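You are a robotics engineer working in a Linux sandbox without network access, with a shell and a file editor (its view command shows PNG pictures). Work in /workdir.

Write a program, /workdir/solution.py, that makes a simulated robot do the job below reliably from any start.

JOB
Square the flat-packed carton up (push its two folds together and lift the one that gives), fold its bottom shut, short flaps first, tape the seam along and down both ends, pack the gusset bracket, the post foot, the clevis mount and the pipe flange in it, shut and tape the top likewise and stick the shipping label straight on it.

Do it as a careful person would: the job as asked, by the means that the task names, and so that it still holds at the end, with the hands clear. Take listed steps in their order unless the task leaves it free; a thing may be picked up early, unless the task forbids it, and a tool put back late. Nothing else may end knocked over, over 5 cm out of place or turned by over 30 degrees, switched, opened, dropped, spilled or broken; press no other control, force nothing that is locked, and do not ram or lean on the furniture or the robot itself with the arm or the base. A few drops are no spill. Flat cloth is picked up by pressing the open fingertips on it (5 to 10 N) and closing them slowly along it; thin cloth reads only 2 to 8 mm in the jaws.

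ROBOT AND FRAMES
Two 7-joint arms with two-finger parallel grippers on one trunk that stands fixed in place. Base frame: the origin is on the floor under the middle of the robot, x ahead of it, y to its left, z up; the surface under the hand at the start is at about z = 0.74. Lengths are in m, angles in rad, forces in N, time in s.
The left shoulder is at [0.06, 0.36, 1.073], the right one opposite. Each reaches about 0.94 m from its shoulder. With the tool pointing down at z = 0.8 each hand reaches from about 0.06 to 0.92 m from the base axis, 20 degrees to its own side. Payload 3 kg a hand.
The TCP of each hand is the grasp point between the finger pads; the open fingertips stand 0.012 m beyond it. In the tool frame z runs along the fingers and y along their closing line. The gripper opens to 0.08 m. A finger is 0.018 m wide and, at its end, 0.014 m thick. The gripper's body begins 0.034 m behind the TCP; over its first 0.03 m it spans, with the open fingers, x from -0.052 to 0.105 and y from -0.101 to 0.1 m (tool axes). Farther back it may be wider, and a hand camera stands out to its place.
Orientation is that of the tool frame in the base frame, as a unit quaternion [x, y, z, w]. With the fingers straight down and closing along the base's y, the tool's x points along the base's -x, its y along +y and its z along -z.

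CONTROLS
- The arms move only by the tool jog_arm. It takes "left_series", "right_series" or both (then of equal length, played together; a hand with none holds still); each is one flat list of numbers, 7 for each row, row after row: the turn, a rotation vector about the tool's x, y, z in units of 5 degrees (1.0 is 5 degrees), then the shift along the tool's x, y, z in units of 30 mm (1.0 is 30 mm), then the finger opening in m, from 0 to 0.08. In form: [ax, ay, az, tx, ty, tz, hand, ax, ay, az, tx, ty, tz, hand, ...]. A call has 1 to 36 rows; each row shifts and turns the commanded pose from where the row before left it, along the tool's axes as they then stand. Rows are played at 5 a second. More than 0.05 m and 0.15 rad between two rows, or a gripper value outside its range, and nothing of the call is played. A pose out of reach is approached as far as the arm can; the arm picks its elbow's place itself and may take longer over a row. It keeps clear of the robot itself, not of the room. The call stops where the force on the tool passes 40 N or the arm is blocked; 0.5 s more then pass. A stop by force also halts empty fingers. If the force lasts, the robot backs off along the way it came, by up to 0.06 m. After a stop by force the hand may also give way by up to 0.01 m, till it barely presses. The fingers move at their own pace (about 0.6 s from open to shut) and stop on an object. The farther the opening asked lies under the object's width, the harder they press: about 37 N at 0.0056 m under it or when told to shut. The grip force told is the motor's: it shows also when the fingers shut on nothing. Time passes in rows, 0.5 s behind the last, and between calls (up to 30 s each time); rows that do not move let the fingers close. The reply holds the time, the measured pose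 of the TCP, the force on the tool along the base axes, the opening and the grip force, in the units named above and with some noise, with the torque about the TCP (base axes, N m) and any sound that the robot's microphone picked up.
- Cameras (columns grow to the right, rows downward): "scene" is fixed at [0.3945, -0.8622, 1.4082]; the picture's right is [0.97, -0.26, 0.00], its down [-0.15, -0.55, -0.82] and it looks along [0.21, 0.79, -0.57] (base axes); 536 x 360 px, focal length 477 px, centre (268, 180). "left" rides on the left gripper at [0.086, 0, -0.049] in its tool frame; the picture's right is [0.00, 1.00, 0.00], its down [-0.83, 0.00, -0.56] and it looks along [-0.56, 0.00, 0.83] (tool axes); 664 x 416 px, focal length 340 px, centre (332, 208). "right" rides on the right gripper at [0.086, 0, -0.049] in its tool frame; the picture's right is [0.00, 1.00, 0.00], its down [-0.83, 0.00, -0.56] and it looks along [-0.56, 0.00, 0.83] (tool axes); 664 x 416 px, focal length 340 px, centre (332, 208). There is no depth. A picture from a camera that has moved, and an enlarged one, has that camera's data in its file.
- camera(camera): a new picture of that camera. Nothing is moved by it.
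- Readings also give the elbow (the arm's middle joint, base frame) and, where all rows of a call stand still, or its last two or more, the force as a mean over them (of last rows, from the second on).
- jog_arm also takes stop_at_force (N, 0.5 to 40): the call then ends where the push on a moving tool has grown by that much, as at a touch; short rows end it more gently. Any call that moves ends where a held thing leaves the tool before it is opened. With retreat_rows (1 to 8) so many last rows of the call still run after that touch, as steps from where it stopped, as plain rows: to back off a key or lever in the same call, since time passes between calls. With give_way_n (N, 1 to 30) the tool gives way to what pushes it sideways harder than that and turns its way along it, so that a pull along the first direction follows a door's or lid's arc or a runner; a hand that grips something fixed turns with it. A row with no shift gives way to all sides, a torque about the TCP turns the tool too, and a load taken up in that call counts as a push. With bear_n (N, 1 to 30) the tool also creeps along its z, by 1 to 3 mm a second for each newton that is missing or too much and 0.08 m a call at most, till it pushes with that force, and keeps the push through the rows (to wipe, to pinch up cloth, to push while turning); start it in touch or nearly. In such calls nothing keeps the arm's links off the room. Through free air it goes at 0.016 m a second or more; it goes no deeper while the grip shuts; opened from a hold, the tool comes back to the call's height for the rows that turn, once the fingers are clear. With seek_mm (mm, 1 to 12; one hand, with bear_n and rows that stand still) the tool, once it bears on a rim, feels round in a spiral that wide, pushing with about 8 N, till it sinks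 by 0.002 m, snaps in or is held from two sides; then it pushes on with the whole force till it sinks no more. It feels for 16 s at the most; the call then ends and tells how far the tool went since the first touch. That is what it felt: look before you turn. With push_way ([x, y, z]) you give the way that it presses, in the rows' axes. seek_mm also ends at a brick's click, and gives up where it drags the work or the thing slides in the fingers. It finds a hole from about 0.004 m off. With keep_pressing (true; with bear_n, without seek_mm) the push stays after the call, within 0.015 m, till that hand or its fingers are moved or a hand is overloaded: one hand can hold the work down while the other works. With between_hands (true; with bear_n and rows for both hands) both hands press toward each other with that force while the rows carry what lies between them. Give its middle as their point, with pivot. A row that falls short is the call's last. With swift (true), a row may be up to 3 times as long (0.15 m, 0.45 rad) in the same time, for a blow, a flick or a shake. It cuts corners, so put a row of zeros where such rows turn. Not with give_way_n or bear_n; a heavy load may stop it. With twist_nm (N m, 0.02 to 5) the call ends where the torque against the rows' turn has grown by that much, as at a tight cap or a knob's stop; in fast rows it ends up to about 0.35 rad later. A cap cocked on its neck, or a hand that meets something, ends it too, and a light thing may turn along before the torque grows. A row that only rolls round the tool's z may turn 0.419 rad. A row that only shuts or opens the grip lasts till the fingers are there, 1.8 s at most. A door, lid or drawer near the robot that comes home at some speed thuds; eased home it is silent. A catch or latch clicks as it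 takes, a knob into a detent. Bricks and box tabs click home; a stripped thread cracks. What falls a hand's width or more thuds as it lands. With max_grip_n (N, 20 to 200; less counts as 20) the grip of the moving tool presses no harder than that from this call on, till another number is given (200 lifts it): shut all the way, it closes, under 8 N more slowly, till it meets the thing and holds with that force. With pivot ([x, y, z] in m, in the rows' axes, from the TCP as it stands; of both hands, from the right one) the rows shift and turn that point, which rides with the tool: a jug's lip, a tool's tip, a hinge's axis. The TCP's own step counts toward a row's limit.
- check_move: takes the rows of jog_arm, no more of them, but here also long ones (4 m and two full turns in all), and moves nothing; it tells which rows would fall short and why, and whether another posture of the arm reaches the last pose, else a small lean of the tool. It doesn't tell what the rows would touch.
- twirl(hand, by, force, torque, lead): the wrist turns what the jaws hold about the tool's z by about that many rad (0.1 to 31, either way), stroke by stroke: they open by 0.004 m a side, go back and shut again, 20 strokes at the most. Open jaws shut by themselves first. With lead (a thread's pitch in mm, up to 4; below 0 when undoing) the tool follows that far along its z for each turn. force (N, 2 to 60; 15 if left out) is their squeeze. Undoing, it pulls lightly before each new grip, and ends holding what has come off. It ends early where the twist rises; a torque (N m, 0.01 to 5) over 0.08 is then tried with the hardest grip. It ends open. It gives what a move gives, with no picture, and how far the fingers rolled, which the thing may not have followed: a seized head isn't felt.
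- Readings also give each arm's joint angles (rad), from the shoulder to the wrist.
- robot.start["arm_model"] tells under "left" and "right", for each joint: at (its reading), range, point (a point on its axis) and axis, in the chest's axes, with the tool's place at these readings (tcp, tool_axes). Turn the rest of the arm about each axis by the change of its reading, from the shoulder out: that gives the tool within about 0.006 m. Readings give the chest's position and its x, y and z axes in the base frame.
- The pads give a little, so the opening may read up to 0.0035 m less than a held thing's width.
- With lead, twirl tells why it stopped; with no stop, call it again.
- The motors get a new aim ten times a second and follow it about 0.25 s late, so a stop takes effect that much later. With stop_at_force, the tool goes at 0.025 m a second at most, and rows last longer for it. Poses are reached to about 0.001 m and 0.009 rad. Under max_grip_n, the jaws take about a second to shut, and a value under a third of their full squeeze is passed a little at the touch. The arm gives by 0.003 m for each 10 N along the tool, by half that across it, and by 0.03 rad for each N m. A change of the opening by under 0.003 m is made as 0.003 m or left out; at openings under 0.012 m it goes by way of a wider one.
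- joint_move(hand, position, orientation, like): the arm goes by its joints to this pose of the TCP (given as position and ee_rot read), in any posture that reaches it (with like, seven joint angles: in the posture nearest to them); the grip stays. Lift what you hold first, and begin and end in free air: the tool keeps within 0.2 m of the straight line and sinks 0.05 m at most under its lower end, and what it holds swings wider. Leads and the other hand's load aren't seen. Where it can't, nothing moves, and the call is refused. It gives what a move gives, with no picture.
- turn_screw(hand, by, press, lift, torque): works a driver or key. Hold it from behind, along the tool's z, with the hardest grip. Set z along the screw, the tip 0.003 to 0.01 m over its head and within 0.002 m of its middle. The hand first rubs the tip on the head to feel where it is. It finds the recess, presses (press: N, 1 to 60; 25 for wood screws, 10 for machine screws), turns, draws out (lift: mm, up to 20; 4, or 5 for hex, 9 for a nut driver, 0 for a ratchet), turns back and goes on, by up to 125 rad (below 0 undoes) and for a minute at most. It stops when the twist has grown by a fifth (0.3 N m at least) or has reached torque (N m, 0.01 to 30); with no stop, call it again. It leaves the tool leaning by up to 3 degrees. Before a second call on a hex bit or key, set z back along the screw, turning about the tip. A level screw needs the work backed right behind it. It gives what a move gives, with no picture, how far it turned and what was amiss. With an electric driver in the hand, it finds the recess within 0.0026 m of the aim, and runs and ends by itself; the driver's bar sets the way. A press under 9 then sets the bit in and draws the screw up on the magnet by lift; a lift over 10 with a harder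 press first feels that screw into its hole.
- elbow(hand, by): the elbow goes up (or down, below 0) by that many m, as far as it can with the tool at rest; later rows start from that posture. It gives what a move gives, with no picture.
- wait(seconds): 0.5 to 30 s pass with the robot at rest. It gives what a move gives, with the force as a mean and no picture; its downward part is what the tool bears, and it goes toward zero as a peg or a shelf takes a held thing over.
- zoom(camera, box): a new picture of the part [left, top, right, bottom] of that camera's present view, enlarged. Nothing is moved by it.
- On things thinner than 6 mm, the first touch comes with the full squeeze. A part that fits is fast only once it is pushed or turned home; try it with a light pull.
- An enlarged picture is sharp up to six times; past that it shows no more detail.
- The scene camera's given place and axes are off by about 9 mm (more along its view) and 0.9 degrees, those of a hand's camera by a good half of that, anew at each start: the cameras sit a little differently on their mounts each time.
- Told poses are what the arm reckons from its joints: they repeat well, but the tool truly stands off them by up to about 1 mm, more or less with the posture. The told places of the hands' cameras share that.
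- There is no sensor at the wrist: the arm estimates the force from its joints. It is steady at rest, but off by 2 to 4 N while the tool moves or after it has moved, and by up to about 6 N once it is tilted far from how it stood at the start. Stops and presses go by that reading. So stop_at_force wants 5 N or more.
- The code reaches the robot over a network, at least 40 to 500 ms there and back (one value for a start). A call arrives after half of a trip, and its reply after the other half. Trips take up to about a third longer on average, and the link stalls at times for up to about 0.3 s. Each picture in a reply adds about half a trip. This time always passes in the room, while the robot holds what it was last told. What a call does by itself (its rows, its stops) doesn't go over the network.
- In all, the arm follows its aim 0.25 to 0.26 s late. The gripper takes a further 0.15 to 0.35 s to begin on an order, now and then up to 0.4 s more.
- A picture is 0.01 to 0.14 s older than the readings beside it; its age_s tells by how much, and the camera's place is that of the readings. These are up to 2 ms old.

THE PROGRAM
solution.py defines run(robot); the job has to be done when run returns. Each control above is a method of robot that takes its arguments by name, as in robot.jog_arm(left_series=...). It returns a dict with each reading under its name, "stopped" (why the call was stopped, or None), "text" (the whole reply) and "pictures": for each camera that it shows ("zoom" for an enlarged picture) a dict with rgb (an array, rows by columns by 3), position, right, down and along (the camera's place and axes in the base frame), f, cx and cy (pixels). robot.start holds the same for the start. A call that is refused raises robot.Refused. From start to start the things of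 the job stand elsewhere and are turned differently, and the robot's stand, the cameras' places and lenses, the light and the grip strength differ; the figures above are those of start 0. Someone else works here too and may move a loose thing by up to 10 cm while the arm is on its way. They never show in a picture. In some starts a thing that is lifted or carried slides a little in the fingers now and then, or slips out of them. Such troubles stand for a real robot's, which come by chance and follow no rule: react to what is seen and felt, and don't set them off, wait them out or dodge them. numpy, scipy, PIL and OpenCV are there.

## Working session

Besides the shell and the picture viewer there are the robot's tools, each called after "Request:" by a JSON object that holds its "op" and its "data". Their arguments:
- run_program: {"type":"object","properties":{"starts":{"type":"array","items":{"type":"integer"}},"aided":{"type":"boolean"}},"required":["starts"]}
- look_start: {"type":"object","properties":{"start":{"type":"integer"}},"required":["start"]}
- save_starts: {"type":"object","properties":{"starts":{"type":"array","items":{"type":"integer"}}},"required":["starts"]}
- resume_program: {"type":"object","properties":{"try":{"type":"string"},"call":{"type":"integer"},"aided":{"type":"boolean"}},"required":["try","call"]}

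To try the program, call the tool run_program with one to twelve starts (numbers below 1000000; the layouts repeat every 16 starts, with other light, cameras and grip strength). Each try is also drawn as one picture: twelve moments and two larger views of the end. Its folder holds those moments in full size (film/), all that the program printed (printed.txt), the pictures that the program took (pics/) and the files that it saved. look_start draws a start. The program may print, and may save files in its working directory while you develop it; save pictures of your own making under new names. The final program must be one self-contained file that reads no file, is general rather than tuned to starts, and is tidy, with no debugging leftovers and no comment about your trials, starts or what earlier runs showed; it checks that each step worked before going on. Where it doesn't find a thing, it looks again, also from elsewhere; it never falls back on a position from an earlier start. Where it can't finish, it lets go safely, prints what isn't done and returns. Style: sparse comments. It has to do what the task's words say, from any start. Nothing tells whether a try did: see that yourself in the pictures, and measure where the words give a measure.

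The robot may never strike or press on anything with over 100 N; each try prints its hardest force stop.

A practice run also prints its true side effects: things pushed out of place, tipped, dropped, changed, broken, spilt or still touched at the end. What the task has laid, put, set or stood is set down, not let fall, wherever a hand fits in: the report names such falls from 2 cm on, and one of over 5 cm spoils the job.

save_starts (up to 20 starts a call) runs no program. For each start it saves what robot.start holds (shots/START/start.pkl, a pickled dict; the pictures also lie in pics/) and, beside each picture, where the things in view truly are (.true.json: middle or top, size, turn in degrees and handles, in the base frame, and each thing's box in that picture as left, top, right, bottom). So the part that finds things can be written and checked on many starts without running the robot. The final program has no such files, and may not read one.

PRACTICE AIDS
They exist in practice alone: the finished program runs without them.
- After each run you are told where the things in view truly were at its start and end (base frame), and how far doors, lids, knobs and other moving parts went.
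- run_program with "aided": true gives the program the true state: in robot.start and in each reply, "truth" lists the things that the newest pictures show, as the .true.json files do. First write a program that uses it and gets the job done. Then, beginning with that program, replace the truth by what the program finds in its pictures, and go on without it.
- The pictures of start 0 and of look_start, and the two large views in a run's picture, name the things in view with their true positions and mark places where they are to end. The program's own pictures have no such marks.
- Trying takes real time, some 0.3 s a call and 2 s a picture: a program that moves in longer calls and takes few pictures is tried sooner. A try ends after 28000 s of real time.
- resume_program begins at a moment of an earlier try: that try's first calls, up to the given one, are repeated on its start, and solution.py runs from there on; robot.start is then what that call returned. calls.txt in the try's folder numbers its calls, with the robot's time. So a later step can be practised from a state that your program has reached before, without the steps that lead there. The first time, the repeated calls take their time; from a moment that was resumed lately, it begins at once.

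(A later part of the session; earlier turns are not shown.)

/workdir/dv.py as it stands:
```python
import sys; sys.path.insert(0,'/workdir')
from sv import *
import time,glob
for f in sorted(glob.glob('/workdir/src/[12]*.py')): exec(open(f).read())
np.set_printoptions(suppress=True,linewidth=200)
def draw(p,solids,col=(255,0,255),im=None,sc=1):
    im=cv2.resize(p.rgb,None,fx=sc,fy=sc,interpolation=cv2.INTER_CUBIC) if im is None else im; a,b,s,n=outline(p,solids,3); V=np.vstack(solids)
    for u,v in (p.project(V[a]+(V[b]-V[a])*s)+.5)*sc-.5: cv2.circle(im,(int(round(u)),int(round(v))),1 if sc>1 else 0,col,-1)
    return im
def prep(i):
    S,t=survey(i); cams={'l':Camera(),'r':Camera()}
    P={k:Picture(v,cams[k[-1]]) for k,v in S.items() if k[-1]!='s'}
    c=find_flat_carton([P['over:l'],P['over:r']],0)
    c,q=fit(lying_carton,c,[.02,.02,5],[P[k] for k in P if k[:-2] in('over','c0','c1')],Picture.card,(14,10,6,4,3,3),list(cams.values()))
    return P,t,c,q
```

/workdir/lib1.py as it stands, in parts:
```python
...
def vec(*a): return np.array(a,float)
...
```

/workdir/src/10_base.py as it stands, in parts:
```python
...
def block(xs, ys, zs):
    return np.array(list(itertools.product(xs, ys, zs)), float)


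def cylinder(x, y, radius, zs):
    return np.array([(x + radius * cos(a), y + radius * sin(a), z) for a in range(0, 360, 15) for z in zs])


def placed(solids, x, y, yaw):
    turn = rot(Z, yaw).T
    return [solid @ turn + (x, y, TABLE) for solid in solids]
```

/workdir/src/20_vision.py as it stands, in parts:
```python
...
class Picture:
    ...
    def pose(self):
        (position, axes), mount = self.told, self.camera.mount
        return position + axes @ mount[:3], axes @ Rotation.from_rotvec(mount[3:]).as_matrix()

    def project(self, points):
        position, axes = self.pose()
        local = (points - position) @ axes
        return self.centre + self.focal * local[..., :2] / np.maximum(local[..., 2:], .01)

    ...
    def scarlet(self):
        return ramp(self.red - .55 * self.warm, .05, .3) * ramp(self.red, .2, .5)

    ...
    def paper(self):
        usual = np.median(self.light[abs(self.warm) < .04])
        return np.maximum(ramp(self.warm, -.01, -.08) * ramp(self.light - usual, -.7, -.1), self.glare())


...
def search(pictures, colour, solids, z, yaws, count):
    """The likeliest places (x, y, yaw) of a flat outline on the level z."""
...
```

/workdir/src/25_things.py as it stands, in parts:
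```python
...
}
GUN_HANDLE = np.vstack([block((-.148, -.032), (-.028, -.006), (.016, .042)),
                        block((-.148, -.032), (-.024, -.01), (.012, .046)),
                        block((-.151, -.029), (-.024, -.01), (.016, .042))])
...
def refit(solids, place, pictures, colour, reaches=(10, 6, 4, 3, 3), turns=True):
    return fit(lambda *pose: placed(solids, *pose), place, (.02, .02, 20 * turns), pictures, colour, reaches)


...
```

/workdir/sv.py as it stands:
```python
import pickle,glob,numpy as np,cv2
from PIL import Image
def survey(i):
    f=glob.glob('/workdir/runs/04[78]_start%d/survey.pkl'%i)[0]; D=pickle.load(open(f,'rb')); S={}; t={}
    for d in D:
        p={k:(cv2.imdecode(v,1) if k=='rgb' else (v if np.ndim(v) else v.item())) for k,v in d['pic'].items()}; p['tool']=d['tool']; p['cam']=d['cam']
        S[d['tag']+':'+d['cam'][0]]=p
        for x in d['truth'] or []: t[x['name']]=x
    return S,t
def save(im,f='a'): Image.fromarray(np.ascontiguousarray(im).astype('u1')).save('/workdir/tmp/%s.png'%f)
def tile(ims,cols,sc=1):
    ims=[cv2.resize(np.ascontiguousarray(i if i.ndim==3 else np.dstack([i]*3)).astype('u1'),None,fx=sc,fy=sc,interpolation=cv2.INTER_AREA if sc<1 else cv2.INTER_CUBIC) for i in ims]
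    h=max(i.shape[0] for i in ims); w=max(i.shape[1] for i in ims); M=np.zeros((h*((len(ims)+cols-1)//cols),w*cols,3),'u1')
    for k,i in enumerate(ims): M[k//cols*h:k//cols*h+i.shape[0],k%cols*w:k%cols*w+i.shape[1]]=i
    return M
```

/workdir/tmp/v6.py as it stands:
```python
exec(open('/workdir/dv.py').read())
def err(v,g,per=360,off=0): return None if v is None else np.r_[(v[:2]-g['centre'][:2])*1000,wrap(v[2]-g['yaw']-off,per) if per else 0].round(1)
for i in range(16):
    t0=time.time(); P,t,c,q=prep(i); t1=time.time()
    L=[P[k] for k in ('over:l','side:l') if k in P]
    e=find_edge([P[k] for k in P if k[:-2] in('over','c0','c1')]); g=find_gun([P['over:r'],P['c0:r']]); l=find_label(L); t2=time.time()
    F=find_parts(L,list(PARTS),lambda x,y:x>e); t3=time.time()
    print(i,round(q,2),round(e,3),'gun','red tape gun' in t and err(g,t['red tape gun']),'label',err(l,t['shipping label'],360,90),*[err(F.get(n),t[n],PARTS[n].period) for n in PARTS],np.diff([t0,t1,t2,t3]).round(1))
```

View /workdir/tmp/a.png

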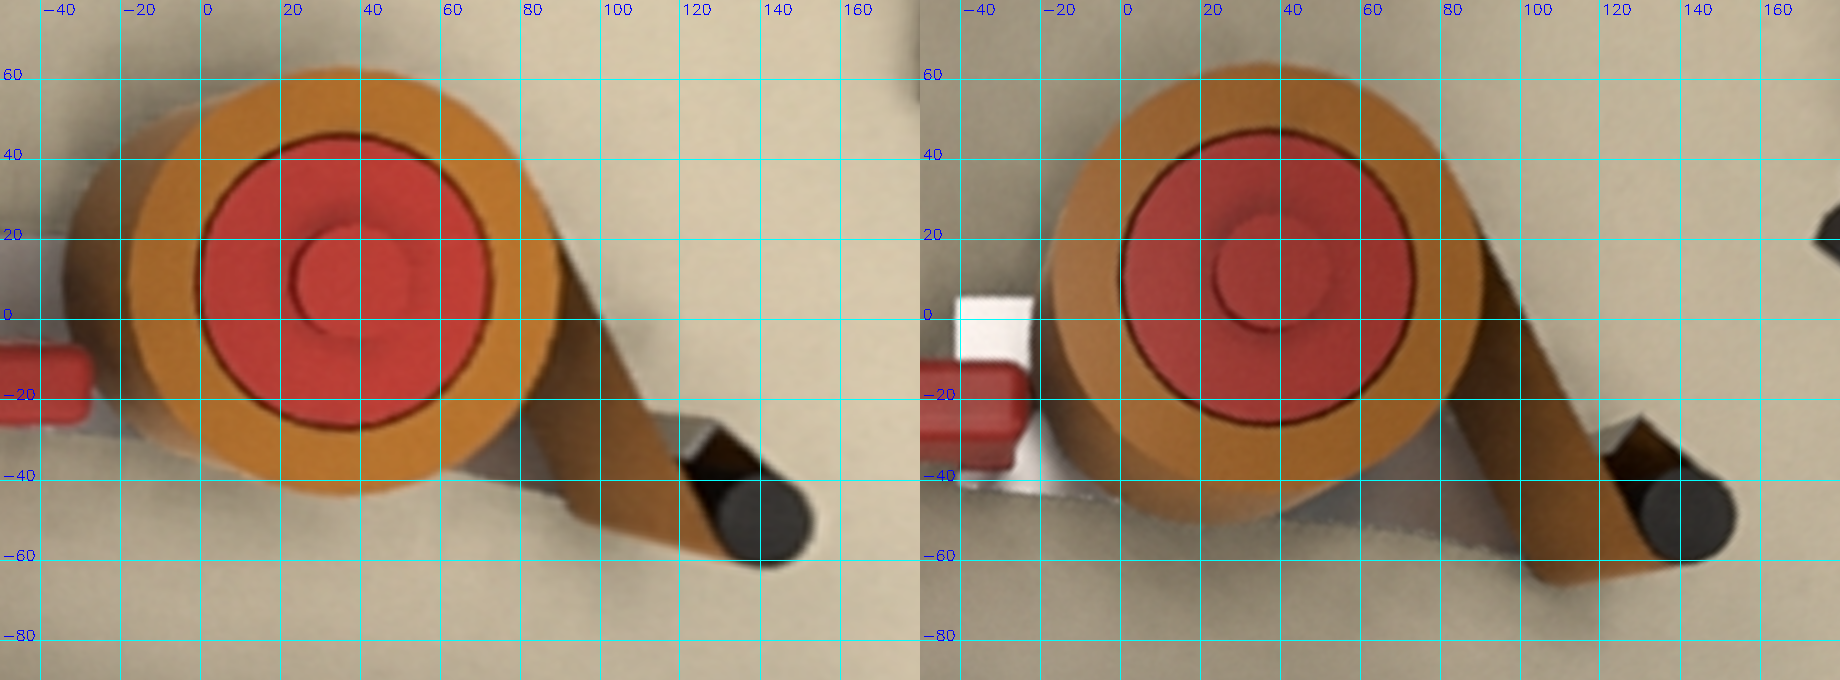

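```bash
cd /workdir; python3 - <<'E'
s=open('/workdir/src/25_things.py').read()
a=s.index("GUN_HANDLE = "); b=s.index("LABEL = ")
s=s[:a]+'''GUN_HANDLE = np.vstack([block((-.149, -.025), (-.0277, -.0063), (.016, .042)),
                        block((-.149, -.025), (-.0237, -.0103), (.012, .046)),
                        block((-.1515, -.0225), (-.0237, -.0103), (.016, .042))])
GUN_RED = [GUN_HANDLE, cylinder(.0366, .0103, .0367, (.052, .053))]
GUN = [GUN_HANDLE, cylinder(.0366, .0103, .054, (0, .058)), block((-.045, .04), (-.035, .03), (0, .01)),
       np.vstack([cylinder(.141, -.05, .012, (0, .058)), block([.05], (-.045, .04), (0, .058))])]
GUN_GRIP, ROLLER = vec(-.06, -.017, .029), vec(.141, -.05, .029)
'''+s[b:]
open('/workdir/src/25_things.py','w').write(s)
E
python3 tmp/v6.py
```

```text
0 1.0 0.404 gun [ 0.9  1.4 -0.5] label [-0.6 -0.1 -0.1] [ 0.2 -0.2  0.5] [-0.   0.1  0. ] [0.1 0.2 0.4] [ 0.3 -0.7  0. ] [0.9 0.9 2.9]
1 0.98 0.395 gun [-0.3  0.3 -0.1] label None [ 0.5  1.1 -0.1] None [-55.9 415.4 -17.6] [0.4 1.5 0. ] [0.8 0.8 2.5]
2 0.97 0.545 gun [-0.5  1.7 -0.4] label None [ 455.4 -709.2   -7.6] [-1.3 -1.   1.2] [-1.8  2.   0.3] [-1.7  1.7  0. ] [0.7 0.8 4.5]
3 1.0 0.5 gun [ 0.3  0.  -0.6] label None [ 1.  -0.8  0.5] [ 0.6 -0.9  0.1] [ 0.7 -1.2 -0.4] [ 1.5 -1.   0. ] [0.8 0.9 3.7]
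4 0.99 0.449 gun [ 1.3  1.1 -0.6] label None [ 1.7 -0.5  0.7] None [ 0.9 -0.3  0.7] [ 2.3 -0.4  0. ] [0.8 0.8 3.6]
5 1.0 0.398 gun [-0.3 -0.5 -0. ] label None [ 1.9 -0.2 -0.3] [-0.2  0.7  0.1] [ 0.6 -0.1  0.4] [ 2.3 -0.   0. ] [0.8 0.8 4.4]
6 0.94 0.5 gun [ 72.  -17.1 149.7] label None [ 0.9 -0.9  0.5] None [ 0.   0.2 -0.3] [ 1.1 -0.7  0. ] [0.8 0.8 3.7]
7 1.0 0.548 gun [ 0.8  0.7 -0.5] label None [1.5 0.9 0.2] [ 0.7  0.7 -0.8] [-0.7  0.9 -0. ] [0.7 0.8 0. ] [0.8 0.8 3.7]
8 1.0 0.497 gun [-1.1 -0.6 -1.2] label None [ 0.2  0.2 -0.1] None [ 0.1 -0.5 -0.8] [ 0.5 -0.5  0. ] [0.8 0.9 3.6]
9 0.99 0.452 gun False label None [1.6 1.2 0.1] [ 463.7 -526.2   74.7] [ 0.2  0.8 -0. ] [1.9 0.7 0. ] [0.7 0.8 2.7]
10 0.94 0.446 gun [-0.9 -1.3 -1. ] label None [-0.6  0.5 -0. ] None [-1.5 -0.2  0.6] [-1.  -0.1  0. ] [0.8 0.9 3.7]
11 1.0 0.452 gun [ 1.5  0.4 -0.5] label None [ 0.4 -0.8  0.9] [ 0.9 -0.8 -1.7] [ 0.1 -0.3 -0.9] [-1.  -2.3  0. ] [0.8 0.9 4.4]
12 1.0 0.35 gun [ 0.2 -0.1  0.4] label None [ 0.6 -0.1 -0.3] None [ 0.1 -0.7 -0.5] [ 0.2 -0.3  0. ] [0.8 0.9 2.1]
13 1.0 0.398 gun [ 0.5  0.3 -0.7] label None [ 1.3  1.  -0.1] [ 1.5  0.3 -1.5] [ 0.4  0.3 -0.8] [2.  0.9 0. ] [0.8 0.9 4.8]
14 1.0 0.353 gun [-0.7  0.3 -0.5] label None [1.1 0.  0.1] [ 0.4 -0.7 -0.2] [-0.3  0.3 -1.1] [0.7 0.3 0. ] [0.8 0.9 5.5]
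15 0.94 0.398 gun [-1.2 -0.6 -0. ] label None [ 0.9 -0.5 -0.3] [ 0.3 -0.6  0.3] [ 0.3 -0.8 -1.2] [ 0.6 -2.   0. ] [0.8 0.9 4.3]
```

```bash
cd /workdir; cat > tmp/v7.py <<'E'
exec(open('/workdir/dv.py').read())
def crop(p,c,im,sc,r=.06,n=380):
    u,v=((p.project(vec(*c))+.5)*sc).astype(int); h=int(r*p.focal/np.linalg.norm(vec(*c)-p.pose()[0])*sc)
    return cv2.resize(cv2.getRectSubPix(im,(2*h,2*h),(float(u),float(v))),(n,n),interpolation=cv2.INTER_AREA)
def g3(a,sc): return cv2.resize(np.dstack([(a*255).astype('u1')]*3),None,fx=sc,fy=sc,interpolation=cv2.INTER_CUBIC)
ims=[]
for i in (3,6,15):
    P,t,c,q=prep(i); g=t['shipping label']; L=[P['over:l'],P['side:l']]
    v,q=refit(LABEL,(*g['centre'][:2],g['yaw']+90),L,Picture.paper); print(i,v,q,[refit(LABEL,v,[p],Picture.paper)[1] for p in L+[P['l0:l']]])
    for p in L: ims.append(crop(p,g['centre'],draw(p,placed(LABEL,*v),im=g3(p.paper(),4),sc=4),4,.1))
P,t,c,q=prep(6); pics=[P['over:r'],P['c0:r']]
places = search(pics, Picture.scarlet, GUN_RED, TABLE + .048, range(-180, 180, 4), 2); print([(p,refit(GUN_RED, p, pics, Picture.scarlet)) for p in places])
for p in pics: ims.append(cv2.resize(g3(p.scarlet(),1),(380,238)))
save(tile(ims,4))
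E
python3 tmp/v7.py
```

```text
3 [0.79945893 0.05960429 0.19662845] 0.6076923076923076 [np.float64(0.5555555555555556), np.float64(0.5789473684210527), np.float64(0.5877192982456141)]
6 [ 0.7822047   0.03418425 -4.12010941] 0.7265625 [np.float64(0.5636363636363636), np.float64(0.5342465753424658), np.float64(0.5132743362831859)]
15 [0.69522163 0.10125018 8.92363938] 0.5140845070422535 [np.float64(0.532258064516129), np.float64(0.5375), np.float64(0.6071428571428571)]
[(array([  0.749,  -0.573, -16.   ]), (array([  0.74890444,  -0.57369181, -15.0663527 ]), np.float64(0.8579234972677595))), (array([  0.824,  -0.594, 136.   ]), (array([  0.81998533,  -0.59214081, 134.74026482]), np.float64(0.8615384615384616)))]
```

View /workdir/tmp/a.png

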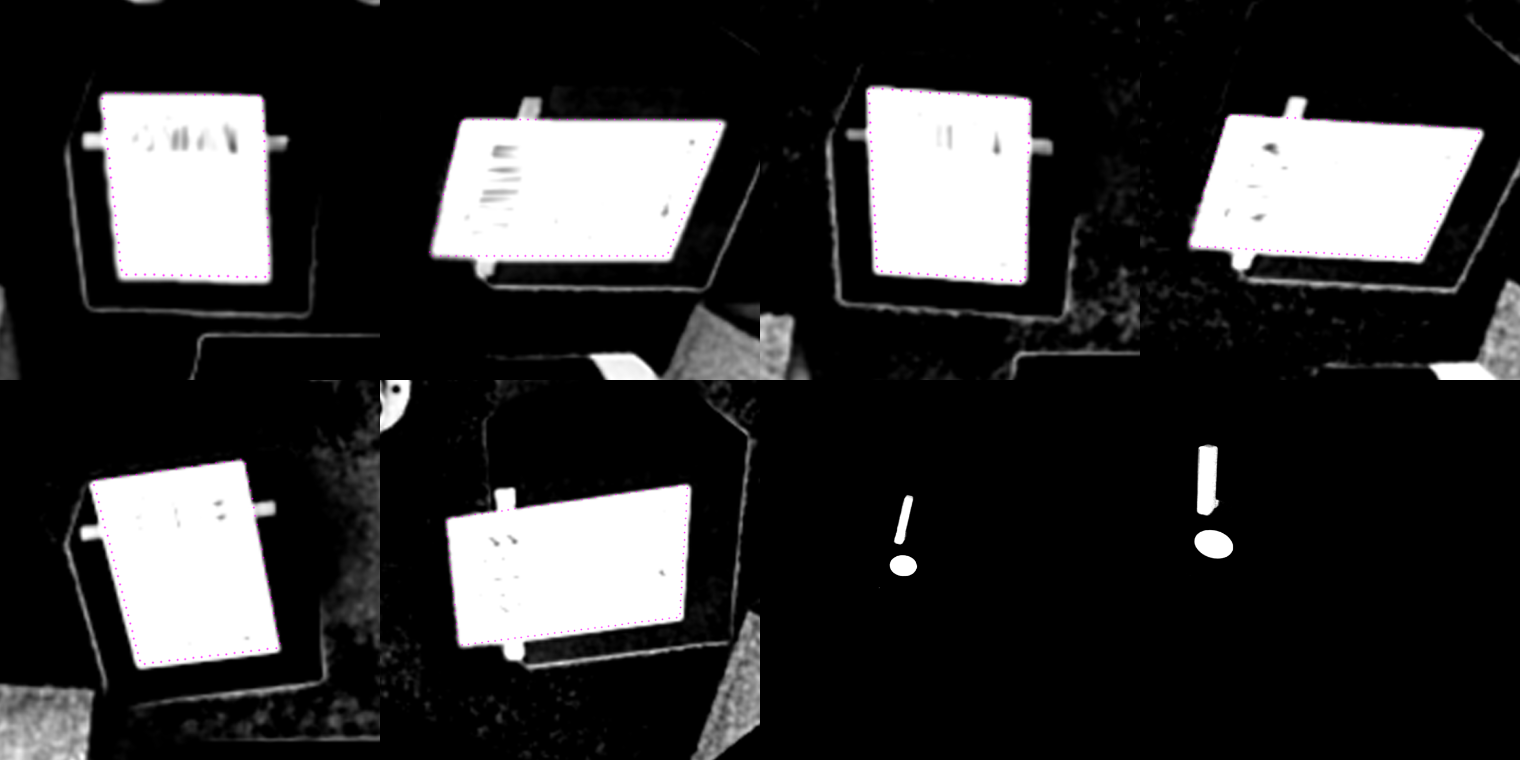

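```bash
cd /workdir; ls; wc -l src/*.py lib*.py
```

```text
chk.py
dv.py
kin.py
last.sh
lib0.py
lib1.py
lib2.py
lib3.py
m.py
pics
runs
shots
solution.py
src
start0
sv.py
tmp
vt.py
   75 src/10_base.py
  206 src/20_vision.py
  117 src/25_things.py
   63 lib0.py
  137 lib1.py
   76 lib2.py
  161 lib3.py
  835 total
```

```bash
cd /workdir; cat src/10_base.py src/20_vision.py src/25_things.py
```

```text
"""Squares up a flat-packed carton, tapes its bottom, packs four parts, tapes its top and labels it."""
import itertools
import re

import cv2
import numpy as np
from scipy.spatial.transform import Rotation

X, Y, Z = np.eye(3)
HANDS = ('left', 'right')
SIDE = {'left': 1, 'right': -1}
TABLE = .74


class Trouble(Exception):
    """A step did not come out as it should."""


# ---------------------------------------------------------------- geometry (angles in degrees)

def vec(*values):
    return np.array(values, float)


def unit(v):
    return np.asarray(v, float) / np.linalg.norm(v)


def sin(angle):
    return np.sin(np.radians(angle))


def cos(angle):
    return np.cos(np.radians(angle))


def heading(v):
    return np.degrees(np.arctan2(v[1], v[0]))


def wrap(angle, period=360):
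    return (angle + period / 2) % period - period / 2


def rot(axis, angle):
    k = np.cross(np.eye(3), axis)
    return np.eye(3) + sin(angle) * k + (1 - cos(angle)) * k @ k


def frame(z, y):
    z = unit(z)
    y = unit(y - z * np.dot(y, z))
    return np.column_stack([np.cross(y, z), y, z])


def down(yaw=0):
    """Fingers straight down; at yaw 0 they close along y and the camera is on the robot's side."""
    return rot(Z, yaw) @ np.diag([-1., 1, -1])


def at_height(p, z):
    return vec(p[0], p[1], z)


def block(xs, ys, zs):
    return np.array(list(itertools.product(xs, ys, zs)), float)


def cylinder(x, y, radius, zs):
    return np.array([(x + radius * cos(a), y + radius * sin(a), z) for a in range(0, 360, 15) for z in zs])


def placed(solids, x, y, yaw):
    turn = rot(Z, yaw).T
    return [solid @ turn + (x, y, TABLE) for solid in solids]


# ---------------------------------------------------------------- pictures and outline fitting

class Camera:
    """What is learned about a camera: its mounting error and its colour of the bare table."""

    def __init__(self):
        self.mount = np.zeros(6)
        self.tint = None


class Picture:
    def __init__(self, shot, camera):
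        self.camera = camera
        self.rgb = shot['rgb']
        self.focal, self.centre = shot['f'], vec(shot['cx'], shot['cy']) - .5
        self.told = vec(*shot['position']), np.column_stack([shot['right'], shot['down'], shot['along']])
        log = np.log(cv2.GaussianBlur(self.rgb.astype('f4'), (0, 0), .8) + 6)
        warm, red = log[..., 0] - log[..., 2], log[..., 0] - log[..., 1]
        if camera.tint is None:
            camera.tint = self.table_tint(warm, red, log[..., 1])
        self.light, self.warm, self.red = log[..., 1], warm - camera.tint[0], red - camera.tint[1]

    def table_tint(self, warm, red, light):
        """The commonest colour among the light, slightly warm pixels."""
        pale = (light > np.percentile(light, 60)) & (warm > -.15) & (warm < .45)
        count, bins = np.histogram(warm[pale], np.arange(-.15, .46, .01))
        table = pale & (abs(warm - bins[np.convolve(count, [1, 2, 3, 2, 1], 'same').argmax()] - .005) < .03)
        return float(np.median(warm[table])), float(np.median(red[table]))

    def pose(self):
        (position, axes), mount = self.told, self.camera.mount
        return position + axes @ mount[:3], axes @ Rotation.from_rotvec(mount[3:]).as_matrix()

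    def project(self, points):
        position, axes = self.pose()
        local = (points - position) @ axes
        return self.centre + self.focal * local[..., :2] / np.maximum(local[..., 2:], .01)

    def on_level(self, pixels, z):
        position, axes = self.pose()
        flat = (np.asarray(pixels, float) - self.centre) / self.focal
        rays = flat @ axes[:, :2].T + axes[:, 2]
        return position + rays * (z - position[2]) / np.minimum(rays[..., 2:], -1e-3)

    def shows(self, pixels, margin=3):
        height, width = self.light.shape
        u, v = pixels[..., 0], pixels[..., 1]
        aside, below = np.moveaxis((pixels - self.centre) / self.focal, -1, 0)
        fingers = (below > .27) & (abs(aside) > .3) & (abs(aside) < .9)
        return (u > margin) & (u < width - margin) & (v > margin) & (v < height - margin) & ~fingers

    def sample(self, image, pixels):
        grid = np.atleast_2d(np.moveaxis(pixels, -1, 0)[0]).shape
        where = np.ascontiguousarray(pixels.reshape(*grid, 2), 'f4')
        values = cv2.remap(image, where, None, cv2.INTER_LINEAR, borderMode=cv2.BORDER_REPLICATE)
        return values.reshape(pixels.shape[:-1])

    def card(self):
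        return ramp(self.warm, 0, .4) * ramp(self.red, .55, .4)

    def metal(self):
        return np.maximum(ramp(self.warm, 0, -.12) * ramp(self.warm, -.7, -.5), self.glare())

    def glare(self):
        return ramp(self.rgb.min(axis=2).astype('f4'), 240, 252)

    def scarlet(self):
        return ramp(self.red - .55 * self.warm, .05, .3) * ramp(self.red, .2, .5)

    def blue(self):
        return ramp(self.warm, -.6, -.9)

    def bare(self):
        return ramp(abs(self.warm), .13, .04)

    def paper(self):
        usual = np.median(self.light[abs(self.warm) < .04])
        return np.maximum(ramp(self.warm, -.01, -.08) * ramp(self.light - usual, -.7, -.1), self.glare())


def ramp(values, zero, one):
    return np.clip((values - zero) / (one - zero), 0, 1)


def outline(picture, solids, spacing=4):
    """Points on the joint silhouette of convex solids: vertex pairs, shares between them, outward normals."""
    pixels = picture.project(np.vstack(solids))
    starts = np.cumsum([0] + [len(solid) for solid in solids])
    hulls = [a + cv2.convexHull(pixels[a:b].astype('f4'), returnPoints=False)[:, 0] for a, b in zip(starts, starts[1:])]
    first, second = np.concatenate(hulls), np.concatenate([np.roll(hull, -1) for hull in hulls])
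    sides = pixels[second] - pixels[first]
    lengths = np.linalg.norm(sides, axis=1) + 1e-9
    normals = np.column_stack([sides[:, 1], -sides[:, 0]]) / lengths[:, None]
    counts = np.diff(np.round(np.r_[0, np.cumsum(np.minimum(lengths, 900))] / spacing)).astype(int)
    side = np.repeat(np.arange(len(first)), counts)
    share = np.concatenate([(np.arange(n) + .5) / max(n, 1) for n in counts])
    points = pixels[first[side]] + sides[side] * share[:, None]
    beyond = (points + .02 * normals[side]) @ normals.T - np.sum(pixels[first] * normals, axis=1)
    cover = np.maximum.reduceat(beyond, np.cumsum([0] + [len(hull) for hull in hulls[:-1]]), axis=1)
    keep = (cover > 0).all(axis=1) & picture.shows(points)
    return first[side[keep]], second[side[keep]], share[keep, None], normals[side[keep]]


def find_edges(picture, image, points, normals, reach):
    """Along each normal, how far off the image steps down, and by how much."""
    steps = np.arange(-reach - 3, reach + 3.1, .5)
    profile = picture.sample(image, points[:, None] + normals[:, None] * steps[:, None])
    kernel = np.float32([[1, 1, 1, 1, .8, .5, 0, -.5, -.8, -1, -1, -1, -1]]) / 5.3
    drop = cv2.filter2D(profile, -1, kernel)
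    best = 6 + (drop * np.exp(-.3 * (steps / reach) ** 2))[:, 6:-6].argmax(axis=1)
    before, peak, after = (drop[np.arange(len(best)), best + k] for k in (-1, 0, 1))
    fine = np.clip((after - before) / np.maximum(4 * peak - 2 * before - 2 * after, 1e-6), -.5, .5)
    return steps[best] + .5 * fine, peak


def fit(shape, guess, spread, pictures, colour, reaches=(12, 8, 5, 3, 3), cameras=()):
    """Fits shape(*values) to the outlines in the pictures, and with it the mounts of the given cameras.

    Gives the values and the share of the outline that was found where they put it."""
    size = len(guess)
    prior = np.concatenate([guess] + [np.zeros(6) for _ in cameras])
    spread = np.concatenate([spread] + [[.004] * 3 + [.007] * 3 for _ in cameras])
    values = np.concatenate([guess] + [camera.mount for camera in cameras]).astype(float)
    images = [colour(picture) for picture in pictures]
    free = np.flatnonzero(spread)

    def positions(values, marks):
        for k, camera in enumerate(cameras):
            camera.mount = values[size + 6 * k:size + 6 * k + 6]
        corners = np.vstack(shape(*values[:size]))
        return [picture.project(corners[a] + (corners[b] - corners[a]) * share)
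                for picture, (a, b, share, _) in zip(pictures, marks)]

    def across(values, marks):
        return np.concatenate([np.sum(p * mark[3], axis=1) for p, mark in zip(positions(values, marks), marks)])

    found = 0.
    for reach in reaches:
        marks = [outline(picture, shape(*values[:size])) for picture in pictures]
        edges = [find_edges(picture, image, points, mark[3], reach) for picture, image, points, mark
                 in zip(pictures, images, positions(values, marks), marks) if len(points)]
        if not edges:
            return values[:size], 0.
        miss, strength = np.hstack(edges)
        now = across(values, marks)
        slopes = np.column_stack([across(values + np.eye(len(values))[k] * spread[k] / 100, marks) - now
                                  for k in free]) * 100
        change = np.zeros(len(free))
        for scale in (reach / 2, reach / 3, reach / 4, reach / 4):
            weight = ramp(strength, .15, .5) / (1 + ((miss - slopes @ change) / scale) ** 2) ** 2 / scale ** 2 / 4
            weighted = slopes.T * weight
            change = np.linalg.solve(weighted @ slopes + np.eye(len(free)),
                                     weighted @ miss - (values - prior)[free] / spread[free])
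        values[free] += change * spread[free]
        found = np.mean((strength > .25) & (abs(miss - slopes @ change) < 1.5))
        positions(values, marks)
    return values[:size], found


CELL = .003
MAP = np.stack(np.meshgrid(np.arange(.2, 1.1, CELL), np.arange(-.9, .6, CELL), indexing='ij'), -1)


def cell(points):
    index = np.round((points[..., :2] - MAP[0, 0]) / CELL).astype(int)
    return np.clip(index[..., 0], 0, MAP.shape[0] - 1), np.clip(index[..., 1], 0, MAP.shape[1] - 1)


def from_above(pictures, colour, z):
    """The pictures' colour laid on the level z; NaN where a picture doesn't show it."""
    layers = []
    for picture in pictures:
        pixels = picture.project(np.dstack([MAP, np.full(MAP.shape[:2], z)]))
        layers.append(np.ma.masked_where(~picture.shows(pixels), picture.sample(colour(picture), pixels)))
    return np.ma.array(layers)


def stencil(solids, origin, shape):
    mask = np.zeros(shape, 'u1')
    for solid in solids:
        corners = np.round((solid[:, 1::-1] - origin[::-1]) / CELL * 8).astype('i4')
        cv2.fillConvexPoly(mask, cv2.convexHull(corners), 1, shift=3)
    return mask


def search(pictures, colour, solids, z, yaws, count):
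    """The likeliest places (x, y, yaw) of a flat outline on the level z."""
    view = from_above(pictures, colour, z).mean(axis=0).filled(0).astype('f4')
    radius = int(max(np.linalg.norm(solid[:, :2], axis=1).max() for solid in solids) / CELL)
    rim = 3 + radius // 20
    half, brush = radius + rim + 2, np.ones((2 * rim + 1,) * 2)
    scores = []
    for yaw in yaws:
        mask = stencil(placed(solids, 0, 0, yaw), -vec(half, half) * CELL, (2 * half + 1,) * 2)
        inner, outer = mask - cv2.erode(mask, brush), cv2.dilate(mask, brush) - mask
        scores.append(cv2.filter2D(view, -1, inner / inner.sum() - outer / outer.sum()))
    best, places = np.max(scores, axis=0), []
    for _ in range(count):
        spot = np.unravel_index(best.argmax(), best.shape)
        if best[spot] < .25:
            break
        places.append(vec(*MAP[spot], yaws[np.argmax([score[spot] for score in scores])]))
        best[np.linalg.norm(MAP - MAP[spot], axis=2) < .04] = 0
    return places


# ---------------------------------------------------------------- the things and how they are found

LONG, SHORT, BOARD, HALF_WALL, FLAP = .21, .15, .0036, .0505, .075
NEAR, FAR, FRONT, BACK = 180, 0, -90, 90
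SIDES = (NEAR, FAR, FRONT, BACK)
STRAIGHT, SHUT = (0, 0, 0, 0), (90, 90, 90, 90)


def carton_solids(corner, upper, lower):
    """Walls and flaps round the tube's middle; a flap's angle is 0 in line with its wall and 90 when shut."""
    slant, solids = vec(cos(corner), sin(corner), 0), []
    walls = ((-LONG / 2 * X, -slant, SHORT), (LONG / 2 * X, slant, SHORT),
             (-SHORT / 2 * slant, X, LONG), (SHORT / 2 * slant, -X, LONG))
    for (middle, along, length), top, bottom in zip(walls, upper, lower):
        axes = np.array([along, np.cross(along, Z), Z])
        hinge = HALF_WALL - (BOARD if length == SHORT else 0)
        solids.append(block((-length / 2, length / 2), (0, BOARD), (-hinge, hinge)) @ axes + middle)
        flap = block((BOARD - length / 2, length / 2 - BOARD), (-BOARD / 2, BOARD / 2), (0, FLAP))
        for end, angle in ((1, top), (-1, bottom)):
            solids.append((flap @ rot(X, -angle) + (0, BOARD / 2, hinge)) * (1, 1, end) @ axes + middle)
    return solids


def lying_carton(x, y, yaw, corner=2.):
    """(x, y) is the left fold; yaw points from it to the right fold."""
    along = vec(cos(yaw), sin(yaw), 0)
    middle = vec(x, y, TABLE + BOARD + SHORT / 2 * sin(corner)) + along * (LONG + SHORT * cos(corner)) / 2
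    return [solid @ np.array([along, Z, np.cross(along, Z)]) + middle
            for solid in carton_solids(corner, STRAIGHT, STRAIGHT)]


def plate(length, width, height):
    x, y = length / 2, width / 2
    return np.vstack([block((-x, x), (.002 - y, y - .002), (0, height)), block((.002 - x, x - .002), (-y, y), (0, height))])


def lug(y):
    rim = [(.015 * cos(a), .023 + .015 * sin(a)) for a in range(0, 181, 30)] + [(.015, 0), (-.015, 0)]
    return np.array([(x, y + side, z) for x, z in rim for side in (-.002, .002)])


class Kind:
    """A sort of part: its solids, the turn after which it looks the same, and where and how wide it is gripped."""

    def __init__(self, solids, period, grip, width):
        self.solids, self.period, self.grip, self.width = solids, period, vec(*grip), width


PARTS = {
    'post foot': Kind([plate(.07, .05, .004), block((-.014, .014), (-.014, .014), (0, .038))],
                      180, (0, 0, .038), .028),
    'gusset bracket': Kind([plate(.06, .048, .003), block((-.03, -.027), (-.024, .024), (0, .038)),
                            np.vstack([block((-.027, .02), (-.0015, .0015), [0]), (-.027, 0, .034)])],
                           360, (-.0285, 0, .038), .048),
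    'clevis mount': Kind([plate(.064, .044, .004), lug(-.012), lug(.012)], 180, (0, 0, .035), .028),
    'pipe flange': Kind([cylinder(0, 0, .027, (0, .004)), cylinder(0, 0, .0133, (0, .036))], 0, (0, 0, .036), .027),
}
GUN_HANDLE = np.vstack([block((-.149, -.025), (-.0277, -.0063), (.016, .042)),
                        block((-.149, -.025), (-.0237, -.0103), (.012, .046)),
                        block((-.1515, -.0225), (-.0237, -.0103), (.016, .042))])
GUN_RED = [GUN_HANDLE, cylinder(.0366, .0103, .0367, (.052, .053))]
GUN = [GUN_HANDLE, cylinder(.0366, .0103, .054, (0, .058)), block((-.045, .04), (-.035, .03), (0, .01)),
       np.vstack([cylinder(.141, -.05, .012, (0, .058)), block([.05], (-.045, .04), (0, .058))])]
GUN_GRIP, ROLLER = vec(-.06, -.017, .029), vec(.141, -.05, .029)
LABEL = [block((-.057, .057), (-.038, .038), (.0748, .075))]
FEEDER = [block((-.033, .085), (-.06, .06), (0, .075))] + LABEL


def refit(solids, place, pictures, colour, reaches=(10, 6, 4, 3, 3), turns=True):
    return fit(lambda *pose: placed(solids, *pose), place, (.02, .02, 20 * turns), pictures, colour, reaches)


def best_of(results, least):
    """The best fit's values, or None where none is good enough."""
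    values, found = max(results, key=lambda result: result[1], default=(None, 0))
    return values if found >= least else None


def find_flat_carton(pictures, least=.7):
    sheet = [block((0, LONG + SHORT), (-.125, .125), [0])]
    places = search(pictures, Picture.card, sheet, TABLE + .008, range(-177, 0, 3), 1)
    return best_of([fit(lying_carton, place, (.02, .02, 5), pictures, Picture.card) for place in places], least)


def find_gun(pictures):
    places = search(pictures, Picture.scarlet, GUN_RED, TABLE + .048, range(-180, 180, 4), 2)
    return best_of([refit(GUN_RED, place, pictures, Picture.scarlet) for place in places], .6)


def find_label(pictures):
    places = search(pictures, Picture.paper, LABEL, TABLE + .075, range(-90, 90, 5), 4)
    return best_of([refit(LABEL, place, pictures, Picture.paper) for place in places], .75)


def find_parts(pictures, names, on_table):
    """Where the named parts stand; every metal patch on the table is tried as each of them."""
    tried = []
    for x, y, _ in search(pictures, Picture.metal, [cylinder(0, 0, .031, [0])], TABLE + .006, [0], 12):
        for name in names if on_table(x, y) else ():
            kind = PARTS[name]
            rough = [refit(kind.solids, (x, y, yaw), pictures, Picture.metal, (12, 7, 4), kind.period > 0)
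                     for yaw in range(0, kind.period or 1, 30)]
            tried.append((name, *refit(kind.solids, best_of(rough, 0), pictures, Picture.metal, (4, 3, 3), kind.period > 0)))
    found = {}
    for name, place, share in sorted(tried, key=lambda trial: -trial[2]):
        if share > .7 and name not in found and all(np.hypot(*(place - p)[:2]) > .035 for p in found.values()):
            found[name] = place
    return found


def find_edge(pictures):
    """The x of the table's front edge."""
    bare = from_above(pictures, Picture.bare, TABLE).min(axis=0).filled(0)[:, abs(MAP[0, :, 1] + .15) < .5]
    share = bare.mean(axis=1)
    return MAP[4 + np.argmax(share[5:] - share[:-5]) - 1, 0, 0]
```

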